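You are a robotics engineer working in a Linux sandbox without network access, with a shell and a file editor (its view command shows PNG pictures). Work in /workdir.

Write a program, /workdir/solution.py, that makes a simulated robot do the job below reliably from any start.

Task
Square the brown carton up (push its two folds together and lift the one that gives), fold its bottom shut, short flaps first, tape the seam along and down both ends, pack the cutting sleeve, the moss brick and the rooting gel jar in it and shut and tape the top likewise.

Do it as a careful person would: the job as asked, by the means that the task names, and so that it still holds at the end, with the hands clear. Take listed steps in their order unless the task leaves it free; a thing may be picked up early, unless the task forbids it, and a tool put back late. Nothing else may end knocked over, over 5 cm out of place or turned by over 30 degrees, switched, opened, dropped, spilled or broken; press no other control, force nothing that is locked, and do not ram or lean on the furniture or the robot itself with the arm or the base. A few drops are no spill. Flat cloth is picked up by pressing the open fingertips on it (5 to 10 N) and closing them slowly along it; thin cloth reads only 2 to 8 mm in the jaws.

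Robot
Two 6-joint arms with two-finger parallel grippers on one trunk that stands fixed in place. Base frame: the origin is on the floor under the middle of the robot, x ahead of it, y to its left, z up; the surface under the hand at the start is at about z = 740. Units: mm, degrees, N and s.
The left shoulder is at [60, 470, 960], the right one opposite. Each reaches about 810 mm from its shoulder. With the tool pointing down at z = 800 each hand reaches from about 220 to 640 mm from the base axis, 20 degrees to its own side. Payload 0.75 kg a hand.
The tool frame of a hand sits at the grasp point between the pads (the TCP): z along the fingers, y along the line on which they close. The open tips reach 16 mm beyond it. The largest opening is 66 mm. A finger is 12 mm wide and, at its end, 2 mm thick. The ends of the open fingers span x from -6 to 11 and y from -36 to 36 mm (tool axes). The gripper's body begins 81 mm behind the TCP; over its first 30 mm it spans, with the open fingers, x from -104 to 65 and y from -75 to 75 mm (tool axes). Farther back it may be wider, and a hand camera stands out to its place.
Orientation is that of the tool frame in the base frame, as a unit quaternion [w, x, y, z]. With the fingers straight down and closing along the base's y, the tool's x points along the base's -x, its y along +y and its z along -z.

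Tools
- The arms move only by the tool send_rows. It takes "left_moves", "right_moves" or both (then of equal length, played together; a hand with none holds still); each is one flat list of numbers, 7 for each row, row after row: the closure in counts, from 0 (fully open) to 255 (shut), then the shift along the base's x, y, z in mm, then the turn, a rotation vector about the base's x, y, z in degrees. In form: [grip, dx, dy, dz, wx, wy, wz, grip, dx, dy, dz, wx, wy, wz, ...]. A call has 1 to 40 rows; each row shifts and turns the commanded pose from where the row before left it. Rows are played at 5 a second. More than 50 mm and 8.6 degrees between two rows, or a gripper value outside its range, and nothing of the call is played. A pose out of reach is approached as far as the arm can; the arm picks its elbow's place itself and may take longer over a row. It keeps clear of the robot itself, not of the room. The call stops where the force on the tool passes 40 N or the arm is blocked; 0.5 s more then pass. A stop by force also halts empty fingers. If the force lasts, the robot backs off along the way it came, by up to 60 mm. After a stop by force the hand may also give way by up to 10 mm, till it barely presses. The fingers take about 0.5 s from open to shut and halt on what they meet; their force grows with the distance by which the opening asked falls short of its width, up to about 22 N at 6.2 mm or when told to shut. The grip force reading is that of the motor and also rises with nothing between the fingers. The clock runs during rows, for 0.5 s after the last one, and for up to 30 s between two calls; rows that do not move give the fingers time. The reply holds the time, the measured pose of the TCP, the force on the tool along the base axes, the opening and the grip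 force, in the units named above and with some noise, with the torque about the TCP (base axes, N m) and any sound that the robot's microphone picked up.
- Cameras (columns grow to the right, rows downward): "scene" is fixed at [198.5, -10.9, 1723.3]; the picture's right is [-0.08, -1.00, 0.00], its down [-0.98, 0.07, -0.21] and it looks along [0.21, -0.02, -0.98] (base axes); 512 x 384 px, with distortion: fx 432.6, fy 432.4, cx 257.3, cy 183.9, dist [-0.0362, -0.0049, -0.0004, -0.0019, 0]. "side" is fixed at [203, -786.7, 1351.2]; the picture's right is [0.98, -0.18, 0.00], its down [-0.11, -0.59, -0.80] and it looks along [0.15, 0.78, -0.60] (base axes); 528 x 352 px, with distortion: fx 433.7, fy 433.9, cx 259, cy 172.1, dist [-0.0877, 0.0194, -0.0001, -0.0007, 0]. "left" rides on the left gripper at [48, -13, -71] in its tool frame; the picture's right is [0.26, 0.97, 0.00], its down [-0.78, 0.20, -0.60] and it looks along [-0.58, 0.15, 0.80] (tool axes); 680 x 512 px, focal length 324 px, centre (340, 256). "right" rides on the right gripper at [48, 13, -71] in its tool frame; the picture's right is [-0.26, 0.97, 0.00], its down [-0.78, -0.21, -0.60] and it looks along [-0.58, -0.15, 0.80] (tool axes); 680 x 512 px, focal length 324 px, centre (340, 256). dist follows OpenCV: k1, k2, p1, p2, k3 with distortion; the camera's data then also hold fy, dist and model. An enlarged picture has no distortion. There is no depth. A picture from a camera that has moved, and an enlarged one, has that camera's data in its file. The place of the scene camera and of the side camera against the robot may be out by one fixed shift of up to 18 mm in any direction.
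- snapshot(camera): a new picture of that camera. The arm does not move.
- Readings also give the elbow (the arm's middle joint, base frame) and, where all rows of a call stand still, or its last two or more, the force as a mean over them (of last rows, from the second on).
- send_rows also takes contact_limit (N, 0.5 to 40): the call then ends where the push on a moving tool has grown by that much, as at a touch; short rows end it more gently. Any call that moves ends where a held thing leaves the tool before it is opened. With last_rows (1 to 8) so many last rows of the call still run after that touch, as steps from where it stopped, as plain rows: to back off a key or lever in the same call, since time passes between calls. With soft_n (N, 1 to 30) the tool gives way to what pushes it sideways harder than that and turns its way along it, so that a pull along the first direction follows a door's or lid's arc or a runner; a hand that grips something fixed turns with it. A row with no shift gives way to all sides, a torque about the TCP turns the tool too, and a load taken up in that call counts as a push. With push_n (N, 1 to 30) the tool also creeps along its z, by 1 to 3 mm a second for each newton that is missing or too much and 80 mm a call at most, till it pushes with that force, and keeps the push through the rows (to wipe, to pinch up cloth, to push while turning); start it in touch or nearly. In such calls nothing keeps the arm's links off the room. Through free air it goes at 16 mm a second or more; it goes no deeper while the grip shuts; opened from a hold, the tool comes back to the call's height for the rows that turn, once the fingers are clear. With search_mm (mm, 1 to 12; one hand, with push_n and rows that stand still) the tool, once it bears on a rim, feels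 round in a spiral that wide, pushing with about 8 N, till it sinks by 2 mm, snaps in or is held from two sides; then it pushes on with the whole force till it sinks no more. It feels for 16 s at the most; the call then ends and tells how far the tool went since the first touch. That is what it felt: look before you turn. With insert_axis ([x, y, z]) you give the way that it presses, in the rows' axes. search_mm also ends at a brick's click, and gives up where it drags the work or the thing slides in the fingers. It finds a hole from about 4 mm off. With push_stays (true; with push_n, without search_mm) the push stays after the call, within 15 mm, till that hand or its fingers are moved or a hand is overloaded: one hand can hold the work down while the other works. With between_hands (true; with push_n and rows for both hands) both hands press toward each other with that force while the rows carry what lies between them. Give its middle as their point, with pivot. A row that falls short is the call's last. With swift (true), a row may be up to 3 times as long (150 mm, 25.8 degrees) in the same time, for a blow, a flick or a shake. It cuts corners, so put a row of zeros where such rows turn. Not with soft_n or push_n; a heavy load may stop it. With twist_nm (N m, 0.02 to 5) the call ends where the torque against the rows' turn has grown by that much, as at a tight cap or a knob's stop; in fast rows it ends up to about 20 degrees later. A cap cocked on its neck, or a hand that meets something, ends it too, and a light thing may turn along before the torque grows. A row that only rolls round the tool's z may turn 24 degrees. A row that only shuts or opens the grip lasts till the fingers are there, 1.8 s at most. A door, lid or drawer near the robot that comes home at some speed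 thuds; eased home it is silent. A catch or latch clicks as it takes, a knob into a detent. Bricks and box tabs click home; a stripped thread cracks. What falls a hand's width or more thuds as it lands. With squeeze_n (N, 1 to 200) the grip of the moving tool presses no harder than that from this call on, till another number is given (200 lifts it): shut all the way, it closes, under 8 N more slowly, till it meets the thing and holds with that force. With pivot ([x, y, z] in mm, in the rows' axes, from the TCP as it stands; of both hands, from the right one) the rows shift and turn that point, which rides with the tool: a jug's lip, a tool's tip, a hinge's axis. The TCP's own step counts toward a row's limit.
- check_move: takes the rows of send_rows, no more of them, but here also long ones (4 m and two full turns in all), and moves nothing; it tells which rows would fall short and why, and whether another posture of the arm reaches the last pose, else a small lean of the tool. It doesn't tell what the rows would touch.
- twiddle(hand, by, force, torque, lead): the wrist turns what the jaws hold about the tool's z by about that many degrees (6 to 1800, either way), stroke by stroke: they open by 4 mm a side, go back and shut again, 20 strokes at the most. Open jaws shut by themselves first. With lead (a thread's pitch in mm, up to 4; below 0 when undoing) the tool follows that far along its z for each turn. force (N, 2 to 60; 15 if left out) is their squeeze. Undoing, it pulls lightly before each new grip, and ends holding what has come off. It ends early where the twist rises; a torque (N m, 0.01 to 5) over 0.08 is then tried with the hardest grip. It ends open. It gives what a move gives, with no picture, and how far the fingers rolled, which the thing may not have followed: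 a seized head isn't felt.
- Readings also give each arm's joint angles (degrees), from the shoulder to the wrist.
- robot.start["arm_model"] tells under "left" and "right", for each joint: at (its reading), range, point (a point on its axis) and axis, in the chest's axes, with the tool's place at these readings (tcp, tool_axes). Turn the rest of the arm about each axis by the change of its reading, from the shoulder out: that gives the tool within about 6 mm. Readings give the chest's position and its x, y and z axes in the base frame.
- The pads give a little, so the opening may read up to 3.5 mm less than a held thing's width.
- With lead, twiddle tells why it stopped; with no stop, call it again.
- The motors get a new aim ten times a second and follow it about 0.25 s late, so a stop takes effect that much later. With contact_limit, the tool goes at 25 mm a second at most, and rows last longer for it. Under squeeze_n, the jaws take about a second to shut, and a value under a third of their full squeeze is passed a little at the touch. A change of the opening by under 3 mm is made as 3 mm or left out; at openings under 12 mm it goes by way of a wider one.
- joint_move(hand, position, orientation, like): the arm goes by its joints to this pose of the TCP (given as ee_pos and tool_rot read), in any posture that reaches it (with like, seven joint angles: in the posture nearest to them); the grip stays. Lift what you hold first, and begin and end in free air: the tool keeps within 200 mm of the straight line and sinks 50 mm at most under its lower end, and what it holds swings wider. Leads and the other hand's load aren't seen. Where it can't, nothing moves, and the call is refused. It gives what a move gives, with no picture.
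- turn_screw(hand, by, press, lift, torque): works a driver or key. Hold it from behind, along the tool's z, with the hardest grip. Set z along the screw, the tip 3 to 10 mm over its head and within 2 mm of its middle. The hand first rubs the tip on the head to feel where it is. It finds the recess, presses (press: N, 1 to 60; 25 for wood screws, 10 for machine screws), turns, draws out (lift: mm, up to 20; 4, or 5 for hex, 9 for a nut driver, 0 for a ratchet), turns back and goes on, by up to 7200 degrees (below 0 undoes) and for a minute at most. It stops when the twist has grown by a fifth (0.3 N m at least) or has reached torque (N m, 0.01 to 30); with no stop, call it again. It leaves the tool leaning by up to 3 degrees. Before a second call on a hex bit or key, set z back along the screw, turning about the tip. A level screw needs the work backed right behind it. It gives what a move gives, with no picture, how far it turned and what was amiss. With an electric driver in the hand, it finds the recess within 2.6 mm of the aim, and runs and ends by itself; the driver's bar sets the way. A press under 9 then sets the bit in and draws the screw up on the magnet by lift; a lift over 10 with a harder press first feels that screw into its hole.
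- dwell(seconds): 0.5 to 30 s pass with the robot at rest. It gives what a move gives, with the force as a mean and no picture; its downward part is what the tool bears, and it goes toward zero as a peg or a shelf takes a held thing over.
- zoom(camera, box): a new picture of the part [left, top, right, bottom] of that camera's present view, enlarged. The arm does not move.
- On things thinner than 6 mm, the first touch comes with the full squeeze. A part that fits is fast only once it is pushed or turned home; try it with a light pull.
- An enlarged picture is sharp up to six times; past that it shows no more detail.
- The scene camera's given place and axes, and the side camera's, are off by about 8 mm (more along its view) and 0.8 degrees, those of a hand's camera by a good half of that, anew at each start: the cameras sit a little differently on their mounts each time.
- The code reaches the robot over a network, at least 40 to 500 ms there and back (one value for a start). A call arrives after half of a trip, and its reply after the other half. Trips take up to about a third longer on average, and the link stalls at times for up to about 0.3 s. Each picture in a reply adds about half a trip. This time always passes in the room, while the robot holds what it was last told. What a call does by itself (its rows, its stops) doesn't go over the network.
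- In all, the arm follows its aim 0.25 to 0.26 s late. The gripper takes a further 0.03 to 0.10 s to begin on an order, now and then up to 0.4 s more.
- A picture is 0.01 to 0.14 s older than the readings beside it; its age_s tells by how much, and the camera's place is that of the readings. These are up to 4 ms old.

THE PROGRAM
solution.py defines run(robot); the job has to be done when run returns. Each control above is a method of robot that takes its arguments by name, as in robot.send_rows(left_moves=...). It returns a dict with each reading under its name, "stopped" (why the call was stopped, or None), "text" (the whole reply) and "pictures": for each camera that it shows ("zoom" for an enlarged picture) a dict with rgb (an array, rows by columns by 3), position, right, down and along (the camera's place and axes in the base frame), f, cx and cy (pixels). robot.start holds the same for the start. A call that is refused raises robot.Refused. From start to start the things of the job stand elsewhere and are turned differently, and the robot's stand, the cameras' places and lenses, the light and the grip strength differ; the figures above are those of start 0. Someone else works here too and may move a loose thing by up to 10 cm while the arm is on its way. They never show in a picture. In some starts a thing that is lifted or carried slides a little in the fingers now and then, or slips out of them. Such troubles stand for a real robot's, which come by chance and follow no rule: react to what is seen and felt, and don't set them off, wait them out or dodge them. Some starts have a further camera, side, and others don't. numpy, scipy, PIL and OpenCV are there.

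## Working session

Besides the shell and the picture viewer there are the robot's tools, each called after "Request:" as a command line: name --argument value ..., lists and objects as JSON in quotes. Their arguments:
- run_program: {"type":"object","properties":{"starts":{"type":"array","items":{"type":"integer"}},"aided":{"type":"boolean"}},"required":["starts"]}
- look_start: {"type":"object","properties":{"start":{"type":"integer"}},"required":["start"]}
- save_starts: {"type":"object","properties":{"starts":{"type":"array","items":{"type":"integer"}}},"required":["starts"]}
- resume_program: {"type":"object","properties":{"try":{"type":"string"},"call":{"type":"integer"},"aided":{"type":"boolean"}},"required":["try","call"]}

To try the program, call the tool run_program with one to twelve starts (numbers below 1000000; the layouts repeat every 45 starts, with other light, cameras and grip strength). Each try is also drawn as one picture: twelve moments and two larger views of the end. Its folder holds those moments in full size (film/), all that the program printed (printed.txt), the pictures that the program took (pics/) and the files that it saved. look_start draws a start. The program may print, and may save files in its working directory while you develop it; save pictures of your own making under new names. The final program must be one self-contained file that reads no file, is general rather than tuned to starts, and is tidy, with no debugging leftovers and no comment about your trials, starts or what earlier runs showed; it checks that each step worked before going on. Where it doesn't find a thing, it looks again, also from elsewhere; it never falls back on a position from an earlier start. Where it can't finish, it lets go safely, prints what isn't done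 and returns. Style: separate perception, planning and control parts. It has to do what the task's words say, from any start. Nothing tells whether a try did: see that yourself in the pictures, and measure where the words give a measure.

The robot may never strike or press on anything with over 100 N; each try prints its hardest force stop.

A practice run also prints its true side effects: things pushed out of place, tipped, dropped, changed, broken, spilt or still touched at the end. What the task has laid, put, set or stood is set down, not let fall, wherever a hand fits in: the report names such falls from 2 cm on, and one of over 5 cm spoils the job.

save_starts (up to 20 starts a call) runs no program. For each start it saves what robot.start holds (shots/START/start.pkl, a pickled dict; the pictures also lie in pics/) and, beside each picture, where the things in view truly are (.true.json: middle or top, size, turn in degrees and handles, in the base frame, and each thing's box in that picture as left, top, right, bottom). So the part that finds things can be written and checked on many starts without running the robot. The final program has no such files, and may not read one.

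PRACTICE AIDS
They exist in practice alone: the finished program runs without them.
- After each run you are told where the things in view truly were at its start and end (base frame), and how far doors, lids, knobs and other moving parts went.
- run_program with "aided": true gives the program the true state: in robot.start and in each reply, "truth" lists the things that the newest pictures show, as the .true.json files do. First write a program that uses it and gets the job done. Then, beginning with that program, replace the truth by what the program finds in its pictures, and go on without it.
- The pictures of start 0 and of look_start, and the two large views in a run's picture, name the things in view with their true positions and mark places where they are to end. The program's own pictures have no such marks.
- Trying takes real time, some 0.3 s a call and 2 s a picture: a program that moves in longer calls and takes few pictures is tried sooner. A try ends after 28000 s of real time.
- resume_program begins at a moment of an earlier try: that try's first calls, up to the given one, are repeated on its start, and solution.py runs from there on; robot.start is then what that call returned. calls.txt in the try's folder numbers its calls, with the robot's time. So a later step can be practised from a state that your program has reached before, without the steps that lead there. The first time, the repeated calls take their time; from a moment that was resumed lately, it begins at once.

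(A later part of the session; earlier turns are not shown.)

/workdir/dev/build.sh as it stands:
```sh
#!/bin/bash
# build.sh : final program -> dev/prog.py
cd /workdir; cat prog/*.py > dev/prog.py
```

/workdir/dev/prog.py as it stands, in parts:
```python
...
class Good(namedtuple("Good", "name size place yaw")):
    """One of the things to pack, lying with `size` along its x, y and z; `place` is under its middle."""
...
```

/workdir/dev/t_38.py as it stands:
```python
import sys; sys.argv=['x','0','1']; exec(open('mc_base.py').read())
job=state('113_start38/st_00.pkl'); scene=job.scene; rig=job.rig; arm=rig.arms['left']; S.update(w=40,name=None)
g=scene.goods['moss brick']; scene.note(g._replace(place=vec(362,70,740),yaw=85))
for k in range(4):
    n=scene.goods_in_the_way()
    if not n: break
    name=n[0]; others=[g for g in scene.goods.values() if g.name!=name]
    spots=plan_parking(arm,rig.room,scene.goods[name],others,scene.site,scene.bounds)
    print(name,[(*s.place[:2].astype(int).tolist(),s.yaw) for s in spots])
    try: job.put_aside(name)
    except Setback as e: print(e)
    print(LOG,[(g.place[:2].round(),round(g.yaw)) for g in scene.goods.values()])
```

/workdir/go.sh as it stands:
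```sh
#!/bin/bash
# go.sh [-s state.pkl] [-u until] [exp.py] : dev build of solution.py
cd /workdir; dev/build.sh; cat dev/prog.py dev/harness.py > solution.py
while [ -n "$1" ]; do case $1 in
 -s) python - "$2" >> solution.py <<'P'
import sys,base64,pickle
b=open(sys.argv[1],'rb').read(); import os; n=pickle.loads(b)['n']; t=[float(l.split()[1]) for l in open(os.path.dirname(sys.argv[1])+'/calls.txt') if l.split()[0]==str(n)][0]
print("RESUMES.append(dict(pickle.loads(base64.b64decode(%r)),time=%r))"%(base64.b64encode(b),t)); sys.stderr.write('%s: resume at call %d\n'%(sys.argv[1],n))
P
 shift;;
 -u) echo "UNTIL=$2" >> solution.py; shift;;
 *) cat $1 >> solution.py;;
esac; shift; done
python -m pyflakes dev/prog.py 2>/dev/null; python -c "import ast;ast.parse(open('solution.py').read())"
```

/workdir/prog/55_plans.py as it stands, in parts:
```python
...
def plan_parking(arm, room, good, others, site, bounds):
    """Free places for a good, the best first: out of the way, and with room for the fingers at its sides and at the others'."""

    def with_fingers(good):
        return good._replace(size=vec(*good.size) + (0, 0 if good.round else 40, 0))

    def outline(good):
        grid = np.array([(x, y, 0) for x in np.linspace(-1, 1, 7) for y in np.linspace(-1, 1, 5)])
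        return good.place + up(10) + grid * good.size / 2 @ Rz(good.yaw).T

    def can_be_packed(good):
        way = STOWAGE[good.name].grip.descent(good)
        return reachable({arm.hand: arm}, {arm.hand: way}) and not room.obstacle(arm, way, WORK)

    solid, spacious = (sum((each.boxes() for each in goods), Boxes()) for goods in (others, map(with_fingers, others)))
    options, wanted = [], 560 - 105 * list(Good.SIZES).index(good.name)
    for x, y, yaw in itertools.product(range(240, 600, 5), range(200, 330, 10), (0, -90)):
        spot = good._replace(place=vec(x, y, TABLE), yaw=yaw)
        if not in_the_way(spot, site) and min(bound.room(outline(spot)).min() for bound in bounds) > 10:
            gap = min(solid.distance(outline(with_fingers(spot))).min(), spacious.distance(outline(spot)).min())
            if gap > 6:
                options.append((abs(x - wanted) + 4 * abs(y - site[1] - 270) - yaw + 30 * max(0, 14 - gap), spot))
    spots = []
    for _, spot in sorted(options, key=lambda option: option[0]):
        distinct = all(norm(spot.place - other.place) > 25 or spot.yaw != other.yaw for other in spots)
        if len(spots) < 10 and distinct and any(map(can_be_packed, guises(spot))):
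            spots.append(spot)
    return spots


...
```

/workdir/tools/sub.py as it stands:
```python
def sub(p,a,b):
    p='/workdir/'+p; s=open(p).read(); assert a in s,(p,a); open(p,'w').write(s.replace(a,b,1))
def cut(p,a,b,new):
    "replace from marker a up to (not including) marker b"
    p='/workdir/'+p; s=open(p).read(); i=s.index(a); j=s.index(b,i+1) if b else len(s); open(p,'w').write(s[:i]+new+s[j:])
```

```bash
cd /workdir; PYTHONPATH=tools python - <<'E'
from sub import *
f='prog/55_plans.py'
sub(f,'options, wanted = [], 560 - 105 * list(Good.SIZES).index(good.name)','options, wanted = [], min(560, bounds[2].middle[0] - 95) - 110 * list(Good.SIZES).index(good.name)')
sub(f,'range(200, 330, 10), (0, -90)):','range(200, 330, 10), (0, -90, 90)):')
sub(f,'- 270) - yaw + 30','- 270) + abs(yaw) + 30')
sub(f,'len(spots) < 10','len(spots) < 16')
sub(f,'range(240, 600, 5)','range(240, 585, 5)')
E
dev/build.sh; cd dev; python t_38.py | cut -c1-300 | tail -3; (timeout 540 python t_all.py 1 3 > /tmp/a1.txt &  timeout 540 python t_all.py 0 3 > /tmp/a2.txt; wait); grep -h -E "HIT|GIVE|Try|bad" /tmp/a1.txt /tmp/a2.txt | cut -c1-330; grep -E "start(38|36|26|13|35|20) -1" /tmp/a2.txt
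```

```text
['aside sleeve'] [(array([475., 250.]), 0), (array([362.,  70.]), 85), (array([304., 110.]), 0)]
moss brick [(345, 250, 0), (320, 260, 0), (295, 250, 0), (270, 260, 0), (345, 280, 0), (345, 250, -90), (345, 250, 90), (245, 250, 0), (325, 230, 0), (320, 260, -90), (320, 260, 90), (300, 280, 0), (295, 250, -90), (295, 250, 90), (275, 230, 0), (350, 220, 0)]
['aside sleeve', 'aside brick', 'aside jar', 'aside brick'] [(array([475., 250.]), 0), (array([370., 320.]), -90), (array([290., 250.]), -180)]
111_start19 1 sleeve [533. 216.] -0 foot 636.0 left 442.0 [(540, 280, 0), (410, 250, 0), (320, 250, 30)] 4 ['aside sleeve', 'aside brick', 'aside jar', 'HIT carton -1'] 5
111_start11 1 sleeve [603. 231.] 7 foot 654.0 left 340.0 [(560, 250, 0), (430, 250, 0), (340, 250, 30)] 4 ['aside sleeve', 'aside brick', 'aside jar', 'HIT back -18'] 4
113_start24 1 sleeve [590. 306.] 8 foot 670.0 left 438.0 [(560, 250, 0), (430, 250, 0), (340, 250, 30)] 4 ['aside sleeve', 'aside brick', 'aside jar', 'HIT back -5'] 4
113_start30 1 sleeve [601. 352.] -102 foot 678.0 left 490.0 [(565, 260, -90), (460, 250, 0), (380, 228, 0)] 5 ['aside sleeve', 'aside brick', 'HIT back -3', 'HIT back -1'] 3
099_start13 -1  foot 586.0 left 340.0 [(485, 250, 0), (355, 250, 0), (270, 250, -150)] 3  4
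111_start20 -1  foot 608.0 left 286.0 [(515, 250, 0), (365, 250, 0), (280, 250, -150)] 3  4
099_start26 -1  foot 628.0 left 288.0 [(460, 250, 0), (330, 250, 0), (245, 250, -150)] 3  3
113_start35 -1  foot 704.0 left 486.0 [(560, 260, -90), (460, 250, 0), (378, 214, 0)] 2  2
113_start36 -1  foot 614.0 left 284.0 [(465, 250, 0), (335, 240, 0), (250, 250, -150)] 3  3
113_start38 -1  foot 606.0 left 394.0 [(475, 250, 0), (345, 250, -90), (260, 250, -150)] 3  4
```

```bash
cd /workdir; for r in runs/{090,099,107,111,113}_*; do echo -n "$(( ${r##*start} % 45 )) "; done | tr ' ' '\n' | sort -n | uniq | tr '\n' ' '; ./go.sh; rm -rf old/prog_119; cp -r prog old/prog_119
```

```text
0 1 2 3 4 5 6 7 8 9 10 11 12 13 14 15 16 17 18 19 20 21 22 23 24 25 26 27 28 29 30 31 32 33 34 35 36 37 38 39 41 
```

Request:
run_program --starts '[38,40,42,43,44,55,73,79,82,78,90,67]' --aided true

```text
start 38: the program ran to its end; ended at 2053 s after 856 calls; force stops 0; side effects: none; picture: runs/119_start38/film.png
truly, at the start (base frame, mm): brown carton middle [372.0, -159.0, 742.0], turned -91.0 degrees; cutting sleeve middle [495.0, 98.0, 759.0], turned -74.0 degrees; brown carton inside top [327.0, -158.0, 818.0], turned -91.0 degrees; moss brick middle [412.0, 131.0, 756.0], turned -89.0 degrees; rooting gel jar middle [311.0, 109.0, 760.0], turned -94.0 degrees; brown carton back top flap middle [459.0, -309.0, 751.0], turned to 0.0 degrees (shut 90.0, open 0.0); brown carton back wall middle [370.0, -309.0, 751.0], turned to 178.0 degrees (shut 90.0, open 0.0); brown carton back bottom flap middle [281.0, -308.0, 751.0], turned to 0.0 degrees (shut 90.0, open 0.0); brown carton front top flap middle [460.0, -160.0, 742.0], turned to 0.0 degrees (shut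 90.0, open 0.0); brown carton left top flap middle [457.0, -124.0, 748.0], turned to 0.0 degrees (shut 90.0, open 0.0); brown carton left wall middle [372.0, -124.0, 748.0], turned to 2.0 degrees (shut 90.0, open 0.0); brown carton left bottom flap middle [287.0, -123.0, 748.0], turned to 0.0 degrees (shut 90.0, open 0.0); brown carton front bottom flap middle [283.0, -158.0, 742.0], turned to 0.0 degrees (shut 90.0, open 0.0); red tape gun middle [384.0, -584.0, 769.0], turned 11.0 degrees; carton leaflet middle [699.0, 26.0, 873.0], turned -81.0 degrees
truly, at the end (base frame, mm): brown carton middle [319.0, -42.0, 792.0], turned 90.0 degrees; cutting sleeve middle [399.0, -42.0, 763.0], turned 0.0 degrees; brown carton inside top [395.0, -42.0, 748.0], turned 90.0 degrees; moss brick middle [422.0, -42.0, 798.0], turned 1.0 degrees; rooting gel jar middle [349.0, -42.0, 802.0], turned -115.0 degrees; red tape gun middle [390.0, -585.0, 769.0], turned 11.0 degrees; brown carton left top flap middle [396.0, -117.0, 836.0], turned to 94.6 degrees (shut 90.0, open 0.0); brown carton left wall middle [396.0, -155.0, 792.0], turned to 90.3 degrees (shut 90.0, open 0.0)
truly, parts that move: brown carton back top flap turns from 90 (shut) to 0 (open) degrees: 0 at the start, -1.4 to 90.7 on the way, 90.6 at the end; brown carton back wall turns from 90 (shut) to 0 (open) degrees: 178 at the start, 45 to 178 on the way, 89.7 at the end; brown carton back bottom flap turns from 90 (shut) to 0 (open) degrees: 0 at the start, -1.4 to 90.7 on the way, 90 at the end; brown carton front top flap turns from 90 (shut) to 0 (open) degrees: 0 at the start, -1.3 to 90.6 on the way, 90.6 at the end; brown carton left top flap turns from 90 (shut) to 0 (open) degrees: 0 at the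 start, 0 to 162 on the way, 94.6 at the end; brown carton left wall turns from 90 (shut) to 0 (open) degrees: 2 at the start, 2 to 135 on the way, 90.3 at the end; brown carton left bottom flap turns from 90 (shut) to 0 (open) degrees: 0 at the start, 0 to 157.5 on the way, 90.1 at the end; brown carton front bottom flap turns from 90 (shut) to 0 (open) degrees: 0 at the start, -1.3 to 90.8 on the way, 90 at the end

start 40: the program ran to its end; ended at 2101 s after 870 calls; force stops 0; side effects: none; picture: runs/119_start40/film.png
truly, at the start (base frame, mm): brown carton middle [404.0, -166.0, 742.0], turned -113.0 degrees; cutting sleeve middle [513.0, 84.0, 759.0], turned -109.0 degrees; brown carton inside top [363.0, -149.0, 818.0], turned -113.0 degrees; moss brick middle [398.0, 136.0, 756.0], turned -92.0 degrees; rooting gel jar middle [318.0, 108.0, 760.0], turned -101.0 degrees; brown carton left wall middle [418.0, -134.0, 748.0], turned to 2.0 degrees (shut 90.0, open 0.0); brown carton left bottom flap middle [339.0, -101.0, 748.0], turned to 0.0 degrees (shut 90.0, open 0.0); brown carton front bottom flap middle [322.0, -132.0, 742.0], turned to 0.0 degrees (shut 90.0, open 0.0); brown carton back wall middle [346.0, -304.0, 751.0], turned to 178.0 degrees (shut 90.0, open 0.0); brown carton left top flap middle [496.0, -167.0, 748.0], turned to 0.0 degrees (shut 90.0, open 0.0); brown carton front top flap middle [486.0, -201.0, 742.0], turned to 0.0 degrees (shut 90.0, open 0.0); brown carton back bottom flap middle [264.0, -270.0, 751.0], turned to 0.0 degrees (shut 90.0, open 0.0); brown carton back top flap middle [428.0, -339.0, 751.0], turned to 0.0 degrees (shut 90.0, open 0.0); brown carton right wall middle [332.0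, -337.0, 744.0], turned to 2.0 degrees (shut 90.0, open 0.0); brown carton right bottom flap middle [254.0, -304.0, 744.0], turned to -0.0 degrees (shut 90.0, open 0.0); brown carton right top flap middle [411.0, -370.0, 744.0], turned to -0.0 degrees (shut 90.0, open 0.0)
truly, at the end (base frame, mm): brown carton middle [465.0, -39.0, 792.0], turned -90.0 degrees; cutting sleeve middle [391.0, -45.0, 763.0], turned 3.0 degrees; brown carton inside top [388.0, -39.0, 748.0], turned -90.0 degrees; moss brick middle [415.0, -39.0, 798.0], turned -179.0 degrees; rooting gel jar middle [343.0, -39.0, 802.0], turned -152.0 degrees; red tape gun middle [416.0, -608.0, 769.0], turned -9.0 degrees; brown carton right top flap middle [389.0, -113.0, 836.0], turned to 94.8 degrees (shut 90.0, open 0.0); brown carton right wall middle [389.0, -151.0, 792.0], turned to 89.9 degrees (shut 90.0, open 0.0)
truly, parts that move: brown carton left wall turns from 90 (shut) to 0 (open) degrees: 2 at the start, 2 to 135 on the way, 89.9 at the end; brown carton left bottom flap turns from 90 (shut) to 0 (open) degrees: 0 at the start, 0 to 161.6 on the way, 91.2 at the end; brown carton front bottom flap turns from 90 (shut) to 0 (open) degrees: 0 at the start, -1.4 to 90.7 on the way, 90.1 at the end; brown carton back wall turns from 90 (shut) to 0 (open) degrees: 178 at the start, 45 to 178 on the way, 90.1 at the end; brown carton left top flap turns from 90 (shut) to 0 (open) degrees: 0 at the start, 0 to 160.2 on the way, 94.7 at the end; brown carton front top flap turns from 90 (shut) to 0 (open) degrees: 0 at the start, -1.8 to 90.7 on the way, 90.6 at the end; brown carton back bottom flap turns from 90 (shut) to 0 (open) degrees: 0 at the start, -1.4 to 90.8 on the way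, 90.1 at the end; brown carton back top flap turns from 90 (shut) to 0 (open) degrees: 0 at the start, -1.2 to 90.7 on the way, 90.6 at the end

start 42: the program ran to its end; ended at 2199 s after 844 calls; force stops 0; side effects: none; picture: runs/119_start42/film.png
truly, at the start (base frame, mm): brown carton middle [456.0, -189.0, 742.0], turned -100.0 degrees; cutting sleeve middle [546.0, 37.0, 759.0], turned -90.0 degrees; brown carton inside top [412.0, -181.0, 818.0], turned -100.0 degrees; moss brick middle [448.0, 12.0, 756.0], turned -72.0 degrees; rooting gel jar middle [361.0, 6.0, 760.0], turned -83.0 degrees; brown carton back wall middle [429.0, -336.0, 751.0], turned to 178.0 degrees (shut 90.0, open 0.0); brown carton back top flap middle [516.0, -352.0, 751.0], turned to 0.0 degrees (shut 90.0, open 0.0); brown carton back bottom flap middle [341.0, -320.0, 751.0], turned to 0.0 degrees (shut 90.0, open 0.0); brown carton front top flap middle [543.0, -205.0, 742.0], turned to 0.0 degrees (shut 90.0, open 0.0); brown carton left wall middle [462.0, -154.0, 748.0], turned to 2.0 degrees (shut 90.0, open 0.0); brown carton front bottom flap middle [368.0, -173.0, 742.0], turned to 0.0 degrees (shut 90.0, open 0.0); red tape gun middle [513.0, -632.0, 769.0], turned 22.0 degrees; brown carton left top flap middle [546.0, -170.0, 748.0], turned to 0.0 degrees (shut 90.0, open 0.0); brown carton left bottom flap middle [378.0, -139.0, 748.0], turned to 0.0 degrees (shut 90.0, open 0.0)
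truly, at the end (base frame, mm): brown carton middle [467.0, -41.0, 792.0], turned -91.0 degrees; cutting sleeve middle [394.0, -41.0, 763.0], turned 0.0 degrees; brown carton inside top [390.0, -40.0, 748.0], turned -91.0 degrees; moss brick middle [417.0, -41.0, 798.0], turned -179.0 degrees; rooting gel jar middle [346.0, -42.0, 802.0], turned -135.0 degrees; brown carton right top flap middle [389.0, -115.0, 837.0], turned to 93.1 degrees (shut 90.0, open 0.0); brown carton right wall middle [389.0, -153.0, 792.0], turned to 89.4 degrees (shut 90.0, open 0.0); red tape gun middle [517.0, -631.0, 769.0], turned 22.0 degrees
truly, parts that move: brown carton back wall turns from 90 (shut) to 0 (open) degrees: 178 at the start, 45 to 178 on the way, 90.6 at the end; brown carton back top flap turns from 90 (shut) to 0 (open) degrees: 0 at the start, -1.4 to 90.6 on the way, 90.5 at the end; brown carton back bottom flap turns from 90 (shut) to 0 (open) degrees: 0 at the start, -1.4 to 90.7 on the way, 90.1 at the end; brown carton front top flap turns from 90 (shut) to 0 (open) degrees: 0 at the start, -1.4 to 90.6 on the way, 90.5 at the end; brown carton left wall turns from 90 (shut) to 0 (open) degrees: 2 at the start, 2 to 135 on the way, 89.4 at the end; brown carton front bottom flap turns from 90 (shut) to 0 (open) degrees: 0 at the start, -1.4 to 90.7 on the way, 90.1 at the end; brown carton left top flap turns from 90 (shut) to 0 (open) degrees: 0 at the start, 0 to 158.7 on the way, 93.4 at the end; brown carton left bottom flap turns from 90 (shut) to 0 (open) degrees: 0 at the start, 0 to 161.2 on the way, 92 at the end

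start 43: the program ran to its end; ended at 1999 s after 864 calls; force stops 0; side effects: none; picture: runs/119_start43/film.png
truly, at the start (base frame, mm): brown carton middle [430.0, -145.0, 742.0], turned -90.0 degrees; cutting sleeve middle [560.0, 120.0, 759.0], turned -90.0 degrees; brown carton inside top [385.0, -145.0, 818.0], turned -90.0 degrees; moss brick middle [460.0, 120.0, 756.0], turned -90.0 degrees; rooting gel jar middle [360.0, 120.0, 760.0], turned -90.0 degrees; brown carton front bottom flap middle [341.0, -145.0, 742.0], turned to 0.0 degrees (shut 90.0, open 0.0); brown carton left bottom flap middle [345.0, -110.0, 748.0], turned to 0.0 degrees (shut 90.0, open 0.0); brown carton back bottom flap middle [341.0, -295.0, 751.0], turned to 0.0 degrees (shut 90.0, open 0.0); brown carton left wall middle [430.0, -110.0, 748.0], turned to 2.0 degrees (shut 90.0, open 0.0); brown carton back wall middle [430.0, -295.0, 751.0], turned to 178.0 degrees (shut 90.0, open 0.0); brown carton front top flap middle [519.0, -145.0, 742.0], turned to 0.0 degrees (shut 90.0, open 0.0); brown carton left top flap middle [515.0, -110.0, 748.0], turned to 0.0 degrees (shut 90.0, open 0.0); brown carton back top flap middle [519.0, -295.0, 751.0], turned to 0.0 degrees (shut 90.0, open 0.0); red tape gun middle [470.0, -560.0, 769.0], turned 0.0 degrees
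truly, at the end (base frame, mm): brown carton middle [465.0, -43.0, 792.0], turned -91.0 degrees; cutting sleeve middle [390.0, -46.0, 763.0], turned -3.0 degrees; brown carton inside top [388.0, -42.0, 748.0], turned -91.0 degrees; moss brick middle [416.0, -44.0, 797.0], turned -180.0 degrees; rooting gel jar middle [344.0, -42.0, 801.0], turned -145.0 degrees; red tape gun middle [474.0, -560.0, 769.0], turned -1.0 degrees; brown carton right top flap middle [387.0, -116.0, 837.0], turned to 93.2 degrees (shut 90.0, open 0.0); brown carton right wall middle [386.0, -154.0, 792.0], turned to 89.5 degrees (shut 90.0, open 0.0)
truly, parts that move: brown carton front bottom flap turns from 90 (shut) to 0 (open) degrees: 0 at the start, -1.5 to 90.6 on the way, 90 at the end; brown carton left bottom flap turns from 90 (shut) to 0 (open) degrees: 0 at the start, 0 to 160 on the way, 89.7 at the end; brown carton back bottom flap turns from 90 (shut) to 0 (open) degrees: 0 at the start, -1.4 to 90.6 on the way, 90 at the end; brown carton left wall turns from 90 (shut) to 0 (open) degrees: 2 at the start, 2 to 135 on the way, 89.5 at the end; brown carton back wall turns from 90 (shut) to 0 (open) degrees: 178 at the start, 45 to 178 on the way, 90.5 at the end; brown carton front top flap turns from 90 (shut) to 0 (open) degrees: 0 at the start, -1 to 90.6 on the way, 90.5 at the end; brown carton left top flap turns from 90 (shut) to 0 (open) degrees: 0 at the start, 0 to 160.9 on the way, 93.4 at the end; brown carton back top flap turns from 90 (shut) to 0 (open) degrees: 0 at the start, -1.2 to 90.6 on the way, 90.5 at the end

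start 44: the program ran to its end; ended at 2253 s after 970 calls; force stops 1, the hardest at 40 N; side effects: none; picture: runs/119_start44/film.png
truly, at the start (base frame, mm): brown carton middle [430.0, -145.0, 742.0], turned -90.0 degrees; cutting sleeve middle [560.0, 120.0, 759.0], turned -90.0 degrees; brown carton inside top [385.0, -145.0, 818.0], turned -90.0 degrees; moss brick middle [460.0, 120.0, 756.0], turned -90.0 degrees; rooting gel jar middle [360.0, 120.0, 760.0], turned -90.0 degrees; brown carton left bottom flap middle [345.0, -110.0, 748.0], turned to 0.0 degrees (shut 90.0, open 0.0); brown carton front bottom flap middle [341.0, -145.0, 742.0], turned to 0.0 degrees (shut 90.0, open 0.0); brown carton left wall middle [430.0, -110.0, 748.0], turned to 2.0 degrees (shut 90.0, open 0.0); brown carton back bottom flap middle [341.0, -295.0, 751.0], turned to 0.0 degrees (shut 90.0, open 0.0); brown carton back wall middle [430.0, -295.0, 751.0], turned to 178.0 degrees (shut 90.0, open 0.0); brown carton left top flap middle [515.0, -110.0, 748.0], turned to 0.0 degrees (shut 90.0, open 0.0); brown carton front top flap middle [519.0, -145.0, 742.0], turned to 0.0 degrees (shut 90.0, open 0.0); brown carton back top flap middle [519.0, -295.0, 751.0], turned to 0.0 degrees (shut 90.0, open 0.0)
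truly, at the end (base frame, mm): brown carton middle [470.0, -41.0, 792.0], turned -89.0 degrees; brown carton inside top [393.0, -42.0, 748.0], turned -89.0 degrees; rooting gel jar middle [351.0, -42.0, 801.0], turned -141.0 degrees; red tape gun middle [478.0, -560.0, 769.0], turned 0.0 degrees; brown carton right top flap middle [394.0, -116.0, 837.0], turned to 93.2 degrees (shut 90.0, open 0.0); brown carton right wall middle [394.0, -154.0, 792.0], turned to 90.0 degrees (shut 90.0, open 0.0)
truly, parts that move: brown carton left bottom flap turns from 90 (shut) to 0 (open) degrees: 0 at the start, 0 to 161.4 on the way, 91 at the end; brown carton front bottom flap turns from 90 (shut) to 0 (open) degrees: 0 at the start, 0 to 90.7 on the way, 90 at the end; brown carton left wall turns from 90 (shut) to 0 (open) degrees: 2 at the start, 2 to 135 on the way, 90 at the end; brown carton back bottom flap turns from 90 (shut) to 0 (open) degrees: 0 at the start, 0 to 90.7 on the way, 90 at the end; brown carton back wall turns from 90 (shut) to 0 (open) degrees: 178 at the start, 45 to 178 on the way, 90 at the end; brown carton left top flap turns from 90 (shut) to 0 (open) degrees: 0 at the start, 0 to 160.2 on the way, 93.2 at the end; brown carton front top flap turns from 90 (shut) to 0 (open) degrees: 0 at the start, -0.6 to 90.7 on the way, 90.5 at the end; brown carton back top flap turns from 90 (shut) to 0 (open) degrees: 0 at the start, -1.3 to 90.7 on the way, 90.5 at the end

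start 55: the program ran to its end; ended at 2071 s after 858 calls; force stops 1, the hardest at 40 N; side effects: none; picture: runs/119_start55/film.png
truly, at the start (base frame, mm): brown carton middle [307.0, -167.0, 742.0], turned -98.0 degrees; cutting sleeve middle [451.0, 46.0, 759.0], turned -74.0 degrees; brown carton inside top [263.0, -161.0, 818.0], turned -98.0 degrees; moss brick middle [363.0, 46.0, 756.0], turned -81.0 degrees; rooting gel jar middle [279.0, 87.0, 760.0], turned -82.0 degrees; red tape gun middle [312.0, -613.0, 769.0], turned -7.0 degrees; brown carton right top flap middle [364.0, -363.0, 744.0], turned to -0.0 degrees (shut 90.0, open 0.0); brown carton back top flap middle [373.0, -329.0, 751.0], turned to 0.0 degrees (shut 90.0, open 0.0); brown carton back wall middle [285.0, -316.0, 751.0], turned to 178.0 degrees (shut 90.0, open 0.0); brown carton left bottom flap middle [228.0, -120.0, 748.0], turned to 0.0 degrees (shut 90.0, open 0.0); brown carton left wall middle [312.0, -133.0, 748.0], turned to 2.0 degrees (shut 90.0, open 0.0); brown carton left top flap middle [396.0, -145.0, 748.0], turned to 0.0 degrees (shut 90.0, open 0.0); brown carton front bottom flap middle [219.0, -155.0, 742.0], turned to 0.0 degrees (shut 90.0, open 0.0); brown carton back bottom flap middle [197.0, -303.0, 751.0], turned to 0.0 degrees (shut 90.0, open 0.0); brown carton front top flap middle [395.0, -180.0, 742.0], turned to 0.0 degrees (shut 90.0, open 0.0)
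truly, at the end (base frame, mm): brown carton middle [311.0, -39.0, 792.0], turned 89.0 degrees; cutting sleeve middle [393.0, -40.0, 763.0], turned 0.0 degrees; brown carton inside top [388.0, -40.0, 748.0], turned 89.0 degrees; moss brick middle [414.0, -40.0, 798.0], turned -180.0 degrees; rooting gel jar middle [345.0, -39.0, 801.0], turned -135.0 degrees; red tape gun middle [315.0, -611.0, 769.0], turned -6.0 degrees; brown carton left top flap middle [387.0, -114.0, 837.0], turned to 93.6 degrees (shut 90.0, open 0.0); brown carton left wall middle [387.0, -152.0, 792.0], turned to 89.9 degrees (shut 90.0, open 0.0)
truly, parts that move: brown carton right top flap turns from 90 (shut) to 0 (open) degrees: -0 at the start, -0 to 159.1 on the way, 93.5 at the end; brown carton back top flap turns from 90 (shut) to 0 (open) degrees: 0 at the start, -0.1 to 90.6 on the way, 90.5 at the end; brown carton back wall turns from 90 (shut) to 0 (open) degrees: 178 at the start, 45 to 178 on the way, 90.1 at the end; brown carton left bottom flap turns from 90 (shut) to 0 (open) degrees: 0 at the start, 0 to 162.1 on the way, 90.8 at the end; brown carton left wall turns from 90 (shut) to 0 (open) degrees: 2 at the start, 2 to 135 on the way, 89.9 at the end; brown carton left top flap turns from 90 (shut) to 0 (open) degrees: 0 at the start, 0 to 159.8 on the way, 93.6 at the end; brown carton front bottom flap turns from 90 (shut) to 0 (open) degrees: 0 at the start, -1.5 to 90.6 on the way, 90 at the end; brown carton back bottom flap turns from 90 (shut) to 0 (open) degrees: 0 at the start, -1.4 to 90.6 on the way, 90 at the end

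start 73: the program ran to its end; ended at 2178 s after 948 calls; force stops 0; side effects: none; picture: runs/119_start73/film.png
truly, at the start (base frame, mm): brown carton middle [462.0, -91.0, 742.0], turned -64.0 degrees; cutting sleeve middle [605.0, 148.0, 759.0], turned -87.0 degrees; brown carton inside top [422.0, -111.0, 818.0], turned -64.0 degrees; moss brick middle [519.0, 144.0, 756.0], turned -113.0 degrees; rooting gel jar middle [412.0, 177.0, 760.0], turned -96.0 degrees; brown carton front bottom flap middle [382.0, -131.0, 742.0], turned to 0.0 degrees (shut 90.0, open 0.0); brown carton left bottom flap middle [370.0, -98.0, 748.0], turned to 0.0 degrees (shut 90.0, open 0.0); brown carton back bottom flap middle [449.0, -265.0, 751.0], turned to 0.0 degrees (shut 90.0, open 0.0); brown carton left wall middle [446.0, -60.0, 748.0], turned to 2.0 degrees (shut 90.0, open 0.0); brown carton right bottom flap middle [468.0, -295.0, 744.0], turned to -0.0 degrees (shut 90.0, open 0.0); brown carton back wall middle [529.0, -226.0, 751.0], turned to 178.0 degrees (shut 90.0, open 0.0); brown carton left top flap middle [523.0, -22.0, 748.0], turned to 0.0 degrees (shut 90.0, open 0.0); brown carton front top flap middle [542.0, -52.0, 742.0], turned to 0.0 degrees (shut 90.0, open 0.0); brown carton back top flap middle [608.0, -186.0, 751.0], turned to 0.0 degrees (shut 90.0, open 0.0); red tape gun middle [480.0, -547.0, 769.0], turned -6.0 degrees
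truly, at the end (base frame, mm): brown carton middle [459.0, -44.0, 792.0], turned -91.0 degrees; cutting sleeve middle [385.0, -46.0, 763.0], turned -3.0 degrees; brown carton inside top [383.0, -42.0, 748.0], turned -91.0 degrees; moss brick middle [408.0, -45.0, 798.0], turned 179.0 degrees; rooting gel jar middle [334.0, -46.0, 801.0], turned -149.0 degrees; red tape gun middle [489.0, -550.0, 769.0], turned -7.0 degrees; brown carton right top flap middle [380.0, -117.0, 837.0], turned to 93.7 degrees (shut 90.0, open 0.0); brown carton right wall middle [380.0, -156.0, 792.0], turned to 88.7 degrees (shut 90.0, open 0.0)
truly, parts that move: brown carton front bottom flap turns from 90 (shut) to 0 (open) degrees: 0 at the start, 0 to 90.6 on the way, 90 at the end; brown carton left bottom flap turns from 90 (shut) to 0 (open) degrees: 0 at the start, 0 to 164.9 on the way, 91.3 at the end; brown carton back bottom flap turns from 90 (shut) to 0 (open) degrees: 0 at the start, 0 to 90.7 on the way, 90 at the end; brown carton left wall turns from 90 (shut) to 0 (open) degrees: 2 at the start, 2 to 135 on the way, 88.7 at the end; brown carton right bottom flap turns from 90 (shut) to 0 (open) degrees: -0 at the start, -0.1 to 172 on the way, 89.8 at the end; brown carton back wall turns from 90 (shut) to 0 (open) degrees: 178 at the start, 45 to 178 on the way, 91.3 at the end; brown carton left top flap turns from 90 (shut) to 0 (open) degrees: 0 at the start, 0 to 162.8 on the way, 96.1 at the end; brown carton front top flap turns from 90 (shut) to 0 (open) degrees: 0 at the start, -1.3 to 90.6 on the way, 90.5 at the end

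start 79: the program ran to its end; ended at 1920 s after 834 calls; force stops 0; side effects: none; picture: runs/119_start79/film.png
truly, at the start (base frame, mm): brown carton middle [356.0, -83.0, 742.0], turned -93.0 degrees; cutting sleeve middle [513.0, 131.0, 759.0], turned -97.0 degrees; brown carton inside top [312.0, -81.0, 818.0], turned -93.0 degrees; moss brick middle [413.0, 177.0, 756.0], turned -112.0 degrees; rooting gel jar middle [314.0, 146.0, 760.0], turned -86.0 degrees; brown carton back wall middle [349.0, -233.0, 751.0], turned to 178.0 degrees (shut 90.0, open 0.0); brown carton back bottom flap middle [260.0, -228.0, 751.0], turned to 0.0 degrees (shut 90.0, open 0.0); brown carton front bottom flap middle [268.0, -78.0, 742.0], turned to 0.0 degrees (shut 90.0, open 0.0); brown carton left wall middle [358.0, -48.0, 748.0], turned to 2.0 degrees (shut 90.0, open 0.0); brown carton left bottom flap middle [273.0, -44.0, 748.0], turned to 0.0 degrees (shut 90.0, open 0.0); brown carton back top flap middle [437.0, -237.0, 751.0], turned to 0.0 degrees (shut 90.0, open 0.0); brown carton front top flap middle [445.0, -88.0, 742.0], turned to 0.0 degrees (shut 90.0, open 0.0); brown carton left top flap middle [443.0, -52.0, 748.0], turned to 0.0 degrees (shut 90.0, open 0.0); carton leaflet middle [719.0, 149.0, 873.0], turned -103.0 degrees
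truly, at the end (base frame, mm): brown carton middle [464.0, -40.0, 792.0], turned -90.0 degrees; cutting sleeve middle [390.0, -40.0, 763.0], turned -1.0 degrees; brown carton inside top [387.0, -40.0, 748.0], turned -90.0 degrees; moss brick middle [416.0, -41.0, 798.0], turned 180.0 degrees; rooting gel jar middle [343.0, -41.0, 801.0], turned -138.0 degrees; red tape gun middle [435.0, -488.0, 769.0], turned -5.0 degrees; brown carton right top flap middle [387.0, -114.0, 836.0], turned to 94.1 degrees (shut 90.0, open 0.0); brown carton right wall middle [387.0, -152.0, 792.0], turned to 90.1 degrees (shut 90.0, open 0.0)
truly, parts that move: brown carton back wall turns from 90 (shut) to 0 (open) degrees: 178 at the start, 45 to 178 on the way, 89.9 at the end; brown carton back bottom flap turns from 90 (shut) to 0 (open) degrees: 0 at the start, -1.4 to 90.7 on the way, 90 at the end; brown carton front bottom flap turns from 90 (shut) to 0 (open) degrees: 0 at the start, -1.5 to 90.6 on the way, 90 at the end; brown carton left wall turns from 90 (shut) to 0 (open) degrees: 2 at the start, 2 to 135 on the way, 90.1 at the end; brown carton left bottom flap turns from 90 (shut) to 0 (open) degrees: 0 at the start, 0 to 160.5 on the way, 90.2 at the end; brown carton back top flap turns from 90 (shut) to 0 (open) degrees: 0 at the start, -0.8 to 90.7 on the way, 90.6 at the end; brown carton front top flap turns from 90 (shut) to 0 (open) degrees: 0 at the start, -0.6 to 90.7 on the way, 90.5 at the end; brown carton left top flap turns from 90 (shut) to 0 (open) degrees: 0 at the start, 0 to 162.2 on the way, 94.4 at the end

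start 82: the program ran to its end; ended at 2281 s after 841 calls; force stops 0; side effects: none; picture: runs/119_start82/film.png
truly, at the start (base frame, mm): brown carton middle [448.0, -76.0, 742.0], turned -110.0 degrees; cutting sleeve middle [565.0, 170.0, 759.0], turned -111.0 degrees; brown carton inside top [406.0, -61.0, 818.0], turned -110.0 degrees; moss brick middle [447.0, 158.0, 756.0], turned -66.0 degrees; rooting gel jar middle [362.0, 184.0, 760.0], turned -83.0 degrees; brown carton back bottom flap middle [314.0, -187.0, 751.0], turned to 0.0 degrees (shut 90.0, open 0.0); brown carton front bottom flap middle [365.0, -46.0, 742.0], turned to 0.0 degrees (shut 90.0, open 0.0); brown carton left bottom flap middle [380.0, -14.0, 748.0], turned to 0.0 degrees (shut 90.0, open 0.0); brown carton back wall middle [397.0, -217.0, 751.0], turned to 178.0 degrees (shut 90.0, open 0.0); brown carton left wall middle [460.0, -43.0, 748.0], turned to 2.0 degrees (shut 90.0, open 0.0); brown carton back top flap middle [481.0, -247.0, 751.0], turned to 0.0 degrees (shut 90.0, open 0.0); brown carton front top flap middle [532.0, -106.0, 742.0], turned to 0.0 degrees (shut 90.0, open 0.0); brown carton left top flap middle [540.0, -72.0, 748.0], turned to 0.0 degrees (shut 90.0, open 0.0)
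truly, at the end (base frame, mm): brown carton middle [316.0, -42.0, 792.0], turned 89.0 degrees; cutting sleeve middle [397.0, -40.0, 763.0], turned -1.0 degrees; brown carton inside top [393.0, -42.0, 748.0], turned 89.0 degrees; moss brick middle [422.0, -40.0, 798.0], turned -1.0 degrees; rooting gel jar middle [344.0, -41.0, 802.0], turned -136.0 degrees; red tape gun middle [454.0, -516.0, 769.0], turned -21.0 degrees; brown carton left top flap middle [392.0, -116.0, 834.0], turned to 97.4 degrees (shut 90.0, open 0.0); brown carton left wall middle [392.0, -154.0, 792.0], turned to 89.7 degrees (shut 90.0, open 0.0)
truly, parts that move: brown carton back bottom flap turns from 90 (shut) to 0 (open) degrees: 0 at the start, -1.4 to 90.9 on the way, 90.2 at the end; brown carton front bottom flap turns from 90 (shut) to 0 (open) degrees: 0 at the start, -1.4 to 90.9 on the way, 90.2 at the end; brown carton left bottom flap turns from 90 (shut) to 0 (open) degrees: 0 at the start, 0 to 162.5 on the way, 93.2 at the end; brown carton back wall turns from 90 (shut) to 0 (open) degrees: 178 at the start, 45 to 178 on the way, 90.3 at the end; brown carton left wall turns from 90 (shut) to 0 (open) degrees: 2 at the start, 2 to 135 on the way, 89.7 at the end; brown carton back top flap turns from 90 (shut) to 0 (open) degrees: 0 at the start, -1.4 to 90.8 on the way, 90.8 at the end; brown carton front top flap turns from 90 (shut) to 0 (open) degrees: 0 at the start, -1.3 to 90.8 on the way, 90.8 at the end; brown carton left top flap turns from 90 (shut) to 0 (open) degrees: 0 at the start, 0 to 161.5 on the way, 97.4 at the end

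start 78: the program ran to its end; ended at 1955 s after 874 calls; force stops 0; side effects: none; picture: runs/119_start78/film.png
truly, at the start (base frame, mm): brown carton middle [428.0, -28.0, 742.0], turned -78.0 degrees; cutting sleeve middle [560.0, 177.0, 759.0], turned -83.0 degrees; brown carton inside top [385.0, -37.0, 818.0], turned -78.0 degrees; moss brick middle [468.0, 169.0, 756.0], turned -114.0 degrees; rooting gel jar middle [364.0, 163.0, 760.0], turned -99.0 degrees; carton leaflet middle [724.0, 195.0, 873.0], turned -91.0 degrees; brown carton left bottom flap middle [338.0, -11.0, 748.0], turned to 0.0 degrees (shut 90.0, open 0.0); brown carton front bottom flap middle [342.0, -46.0, 742.0], turned to 0.0 degrees (shut 90.0, open 0.0); brown carton back bottom flap middle [373.0, -193.0, 751.0], turned to 0.0 degrees (shut 90.0, open 0.0); brown carton left top flap middle [504.0, 24.0, 748.0], turned to 0.0 degrees (shut 90.0, open 0.0); brown carton left wall middle [421.0, 6.0, 748.0], turned to 2.0 degrees (shut 90.0, open 0.0); brown carton right bottom flap middle [384.0, -227.0, 744.0], turned to -0.0 degrees (shut 90.0, open 0.0); brown carton back wall middle [460.0, -174.0, 751.0], turned to 178.0 degrees (shut 90.0, open 0.0); brown carton front top flap middle [515.0, -9.0, 742.0], turned to 0.0 degrees (shut 90.0, open 0.0); brown carton right wall middle [467.0, -209.0, 744.0], turned to 2.0 degrees (shut 90.0, open 0.0); brown carton back top flap middle [547.0, -156.0, 751.0], turned to 0.0 degrees (shut 90.0, open 0.0)
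truly, at the end (base frame, mm): brown carton middle [463.0, -48.0, 792.0], turned -90.0 degrees; cutting sleeve middle [388.0, -50.0, 763.0], turned -1.0 degrees; brown carton inside top [387.0, -48.0, 748.0], turned -90.0 degrees; moss brick middle [415.0, -49.0, 797.0], turned 180.0 degrees; rooting gel jar middle [339.0, -45.0, 801.0], turned -150.0 degrees; red tape gun middle [450.0, -555.0, 769.0], turned -11.0 degrees; brown carton right top flap middle [387.0, -121.0, 836.0], turned to 94.5 degrees (shut 90.0, open 0.0); brown carton right wall middle [387.0, -159.0, 792.0], turned to 90.4 degrees (shut 90.0, open 0.0)
truly, parts that move: brown carton left bottom flap turns from 90 (shut) to 0 (open) degrees: 0 at the start, 0 to 163.4 on the way, 89.7 at the end; brown carton front bottom flap turns from 90 (shut) to 0 (open) degrees: 0 at the start, -1.4 to 90.6 on the way, 90 at the end; brown carton back bottom flap turns from 90 (shut) to 0 (open) degrees: 0 at the start, -1.4 to 90.6 on the way, 90 at the end; brown carton left top flap turns from 90 (shut) to 0 (open) degrees: 0 at the start, 0 to 162 on the way, 95.4 at the end; brown carton left wall turns from 90 (shut) to 0 (open) degrees: 2 at the start, 2 to 135 on the way, 90.4 at the end; brown carton right bottom flap turns from 90 (shut) to 0 (open) degrees: -0 at the start, -0 to 160.6 on the way, 89.7 at the end; brown carton back wall turns from 90 (shut) to 0 (open) degrees: 178 at the start, 45 to 178 on the way, 89.6 at the end; brown carton front top flap turns from 90 (shut) to 0 (open) degrees: 0 at the start, -0.9 to 90.7 on the way, 90.6 at the end

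start 90: the program ran to its end; ended at 2394 s after 865 calls; force stops 0; side effects: none; picture: runs/119_start90/film.png
truly, at the start (base frame, mm): brown carton middle [382.0, -121.0, 742.0], turned -109.0 degrees; cutting sleeve middle [512.0, 123.0, 759.0], turned -100.0 degrees; brown carton inside top [340.0, -106.0, 818.0], turned -109.0 degrees; moss brick middle [394.0, 121.0, 756.0], turned -95.0 degrees; rooting gel jar middle [319.0, 129.0, 760.0], turned -95.0 degrees; brown carton back top flap middle [419.0, -291.0, 751.0], turned to 0.0 degrees (shut 90.0, open 0.0); brown carton back wall middle [334.0, -263.0, 751.0], turned to 178.0 degrees (shut 90.0, open 0.0); brown carton front top flap middle [466.0, -149.0, 742.0], turned to 0.0 degrees (shut 90.0, open 0.0); brown carton left top flap middle [474.0, -114.0, 748.0], turned to 0.0 degrees (shut 90.0, open 0.0); brown carton back bottom flap middle [250.0, -234.0, 751.0], turned to 0.0 degrees (shut 90.0, open 0.0); brown carton left wall middle [393.0, -87.0, 748.0], turned to 2.0 degrees (shut 90.0, open 0.0); brown carton left bottom flap middle [313.0, -60.0, 748.0], turned to 0.0 degrees (shut 90.0, open 0.0); brown carton front bottom flap middle [298.0, -92.0, 742.0], turned to 0.0 degrees (shut 90.0, open 0.0); red tape gun middle [431.0, -590.0, 769.0], turned -1.0 degrees; carton leaflet middle [704.0, 69.0, 873.0], turned -83.0 degrees; yellow t-shirt middle [808.0, -326.0, 772.0], its own corners (two of the hem, then the upper outer ends) [[729.0, -330.0, 741.0], [801.0, -322.0, 741.0], [857.0, -424.0, 741.0], [753.0, -249.0, 741.0]], the middle of its top edge [892.0, -348.0, 745.0], 20% lying open
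truly, at the end (base frame, mm): brown carton middle [314.0, -40.0, 792.0], turned 90.0 degrees; cutting sleeve middle [396.0, -43.0, 763.0], turned 0.0 degrees; brown carton inside top [391.0, -40.0, 748.0], turned 90.0 degrees; moss brick middle [418.0, -44.0, 798.0], turned -179.0 degrees; rooting gel jar middle [346.0, -45.0, 801.0], turned -148.0 degrees; red tape gun middle [436.0, -593.0, 769.0], turned -1.0 degrees; brown carton left top flap middle [392.0, -115.0, 837.0], turned to 93.9 degrees (shut 90.0, open 0.0); brown carton left wall middle [392.0, -153.0, 792.0], turned to 90.7 degrees (shut 90.0, open 0.0)
truly, parts that move: brown carton back top flap turns from 90 (shut) to 0 (open) degrees: 0 at the start, -0.6 to 90.7 on the way, 90.5 at the end; brown carton back wall turns from 90 (shut) to 0 (open) degrees: 178 at the start, 45 to 178 on the way, 89.3 at the end; brown carton front top flap turns from 90 (shut) to 0 (open) degrees: 0 at the start, -0.7 to 90.6 on the way, 90.6 at the end; brown carton left top flap turns from 90 (shut) to 0 (open) degrees: 0 at the start, 0 to 166.8 on the way, 93.9 at the end; brown carton back bottom flap turns from 90 (shut) to 0 (open) degrees: 0 at the start, 0 to 90.6 on the way, 90 at the end; brown carton left wall turns from 90 (shut) to 0 (open) degrees: 2 at the start, 2 to 135 on the way, 90.7 at the end; brown carton left bottom flap turns from 90 (shut) to 0 (open) degrees: 0 at the start, 0 to 160.3 on the way, 91 at the end; brown carton front bottom flap turns from 90 (shut) to 0 (open) degrees: 0 at the start, 0 to 90.7 on the way, 90 at the end

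start 67: the program ran to its end; ended at 1921 s after 836 calls; force stops 0; side effects: none; picture: runs/119_start67/film.png
truly, at the start (base frame, mm): brown carton middle [434.0, -70.0, 742.0], turned -112.0 degrees; cutting sleeve middle [557.0, 200.0, 759.0], turned -90.0 degrees; brown carton inside top [392.0, -53.0, 818.0], turned -112.0 degrees; moss brick middle [435.0, 199.0, 756.0], turned -86.0 degrees; rooting gel jar middle [363.0, 205.0, 760.0], turned -90.0 degrees; brown carton back bottom flap middle [296.0, -176.0, 751.0], turned to 0.0 degrees (shut 90.0, open 0.0); brown carton front bottom flap middle [351.0, -37.0, 742.0], turned to 0.0 degrees (shut 90.0, open 0.0); brown carton left bottom flap middle [368.0, -6.0, 748.0], turned to 0.0 degrees (shut 90.0, open 0.0); brown carton back wall middle [378.0, -209.0, 751.0], turned to 178.0 degrees (shut 90.0, open 0.0); brown carton left wall middle [447.0, -37.0, 748.0], turned to 2.0 degrees (shut 90.0, open 0.0); brown carton back top flap middle [461.0, -242.0, 751.0], turned to 0.0 degrees (shut 90.0, open 0.0); brown carton front top flap middle [516.0, -103.0, 742.0], turned to 0.0 degrees (shut 90.0, open 0.0); brown carton left top flap middle [526.0, -69.0, 748.0], turned to 0.0 degrees (shut 90.0, open 0.0); brown carton right top flap middle [444.0, -273.0, 744.0], turned to -0.0 degrees (shut 90.0, open 0.0); carton leaflet middle [742.0, 112.0, 873.0], turned -102.0 degrees; red tape gun middle [469.0, -451.0, 769.0], turned -14.0 degrees
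truly, at the end (base frame, mm): brown carton middle [311.0, -37.0, 792.0], turned 90.0 degrees; cutting sleeve middle [391.0, -37.0, 763.0], turned 0.0 degrees; brown carton inside top [388.0, -37.0, 748.0], turned 90.0 degrees; moss brick middle [413.0, -37.0, 798.0], turned -1.0 degrees; rooting gel jar middle [344.0, -36.0, 802.0], turned -143.0 degrees; red tape gun middle [471.0, -450.0, 769.0], turned -14.0 degrees; brown carton left top flap middle [388.0, -111.0, 836.0], turned to 94.4 degrees (shut 90.0, open 0.0); brown carton left wall middle [388.0, -149.0, 792.0], turned to 90.2 degrees (shut 90.0, open 0.0)
truly, parts that move: brown carton back bottom flap turns from 90 (shut) to 0 (open) degrees: 0 at the start, -1.4 to 90.6 on the way, 90.1 at the end; brown carton front bottom flap turns from 90 (shut) to 0 (open) degrees: 0 at the start, -1.4 to 90.7 on the way, 90.1 at the end; brown carton left bottom flap turns from 90 (shut) to 0 (open) degrees: 0 at the start, 0 to 164.4 on the way, 90 at the end; brown carton back wall turns from 90 (shut) to 0 (open) degrees: 178 at the start, 45 to 178 on the way, 89.8 at the end; brown carton left wall turns from 90 (shut) to 0 (open) degrees: 2 at the start, 2 to 135 on the way, 90.2 at the end; brown carton back top flap turns from 90 (shut) to 0 (open) degrees: 0 at the start, -1 to 90.6 on the way, 90.6 at the end; brown carton front top flap turns from 90 (shut) to 0 (open) degrees: 0 at the start, -1.1 to 90.6 on the way, 90.6 at the end; brown carton left top flap turns from 90 (shut) to 0 (open) degrees: 0 at the start, 0 to 162.3 on the way, 94.4 at the end
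```

```bash
cd /workdir; python tools/sum.py 119 | sed -E 's/[0-9]+:STOP row 29[^;]*; //g; s/[0-9]+:ERR [^;]*; //g' | cut -c1-800; cat dev/t_bare.py
```

```text
119_start38 {} ## ALL DONE call 856 t 2332
119_start40 {'put_aside': 4, 'recover': 1} Trying to put the goods aside: the moss brick is not between the fingers.; ## ALL DONE call 870 t 2312
119_start42 {} 446:share 0.5; 459:share 0.49; 578:share 0.52; 835:share 0.43; ## ALL DONE call 844 t 2498
119_start43 {'put_aside': 4, 'recover': 1} Trying to put the goods aside: the rooting gel jar is not between the fingers.; 162:jar 0.41; 860:share 0.51; ## ALL DONE call 864 t 2301
119_start44 {'put_aside': 5, 'recover': 2, 'turn': 20, 'tape_half': 5} 103:STOP row 1 (left hand):  40 N ; 108:OFF left q [58 36 40 10 78 30] goal [58 35 46 12 74 29]; Trying to put the goods aside: the left arm's joints do not allow [604. 157. 773.].; ## ALL DONE call 970 t 2526
119_start55 {'slide_flat': 2, 'recover': 1} 161:STOP row 8 (right hand):  40 N ; 166:OFF left q [62 32 43 2 81 6] goal [62 32 49 1 77 6]; ## ALL DONE call 858 t 2352
119_start67 {} ## ALL DONE call 836 t 2215
119_start73 {'put_aside': 4, 'recover': 2, 'open_up': 2, 'slide_flat': 2, 'turn': 21} Trying to put the goods aside: the left arm's joints do not allow [610. 158. 773.].; 334:MOVED; Trying to turn the carton: the carton is not where it was.; 877:share 0.52; ## ALL DONE call 948 t 2426
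119_start78 {'turn': 20, 'recover': 1} 257:MOVED; Trying to turn the carton: the carton is not where it was.; ## ALL DONE call 874 t 2184
119_start79 {} ## ALL DONE call 834 t 2220
119_start82 {} ## ALL DONE call 841 t 2428
119_start90 {'turn': 21, 'recover': 1} 264:MOVED; Trying to turn the carton: the carton is not where it was.; ## ALL DONE call 865 t 2640
from lib import *
import glob
n=sys.argv[1]; ims=[]
for f in sorted(glob.glob(f'../runs/{n}_start*/k_b*.pkl'),key=lambda f:(f.split('/')[2],int(f.split('k_b')[1][:-4]))):
    V,d=load(f.split('/')[2],f.split('k_')[1][:-4]); c=Carton(*d['carton']); v=V[0]; s=d['side']; b=bare_length(v,c,s)
    if b>60 or (len(sys.argv)>2 and b==0): continue
    top,end=Carton.RIM+1.75,113.5; t=np.arange(-40,end+75,1.0); y=np.arange(-40,41,1.0)
    P=np.array([[c.at(s*min(a,end),yy,top-max(0,a-end)) for yy in y] for a in t]); im=np.ascontiguousarray(v.sample(v.project(P))).clip(0,255).astype(np.uint8)
    im=cv2.resize(im,None,fx=1.3,fy=1.3); cv2.putText(im,f.split('/')[2][9:]+' '+f.split('k_b')[1][:-4]+f' {b}',(2,12),0,0.4,(0,0,255),1); ims.append(im)
show(ims,12)
```

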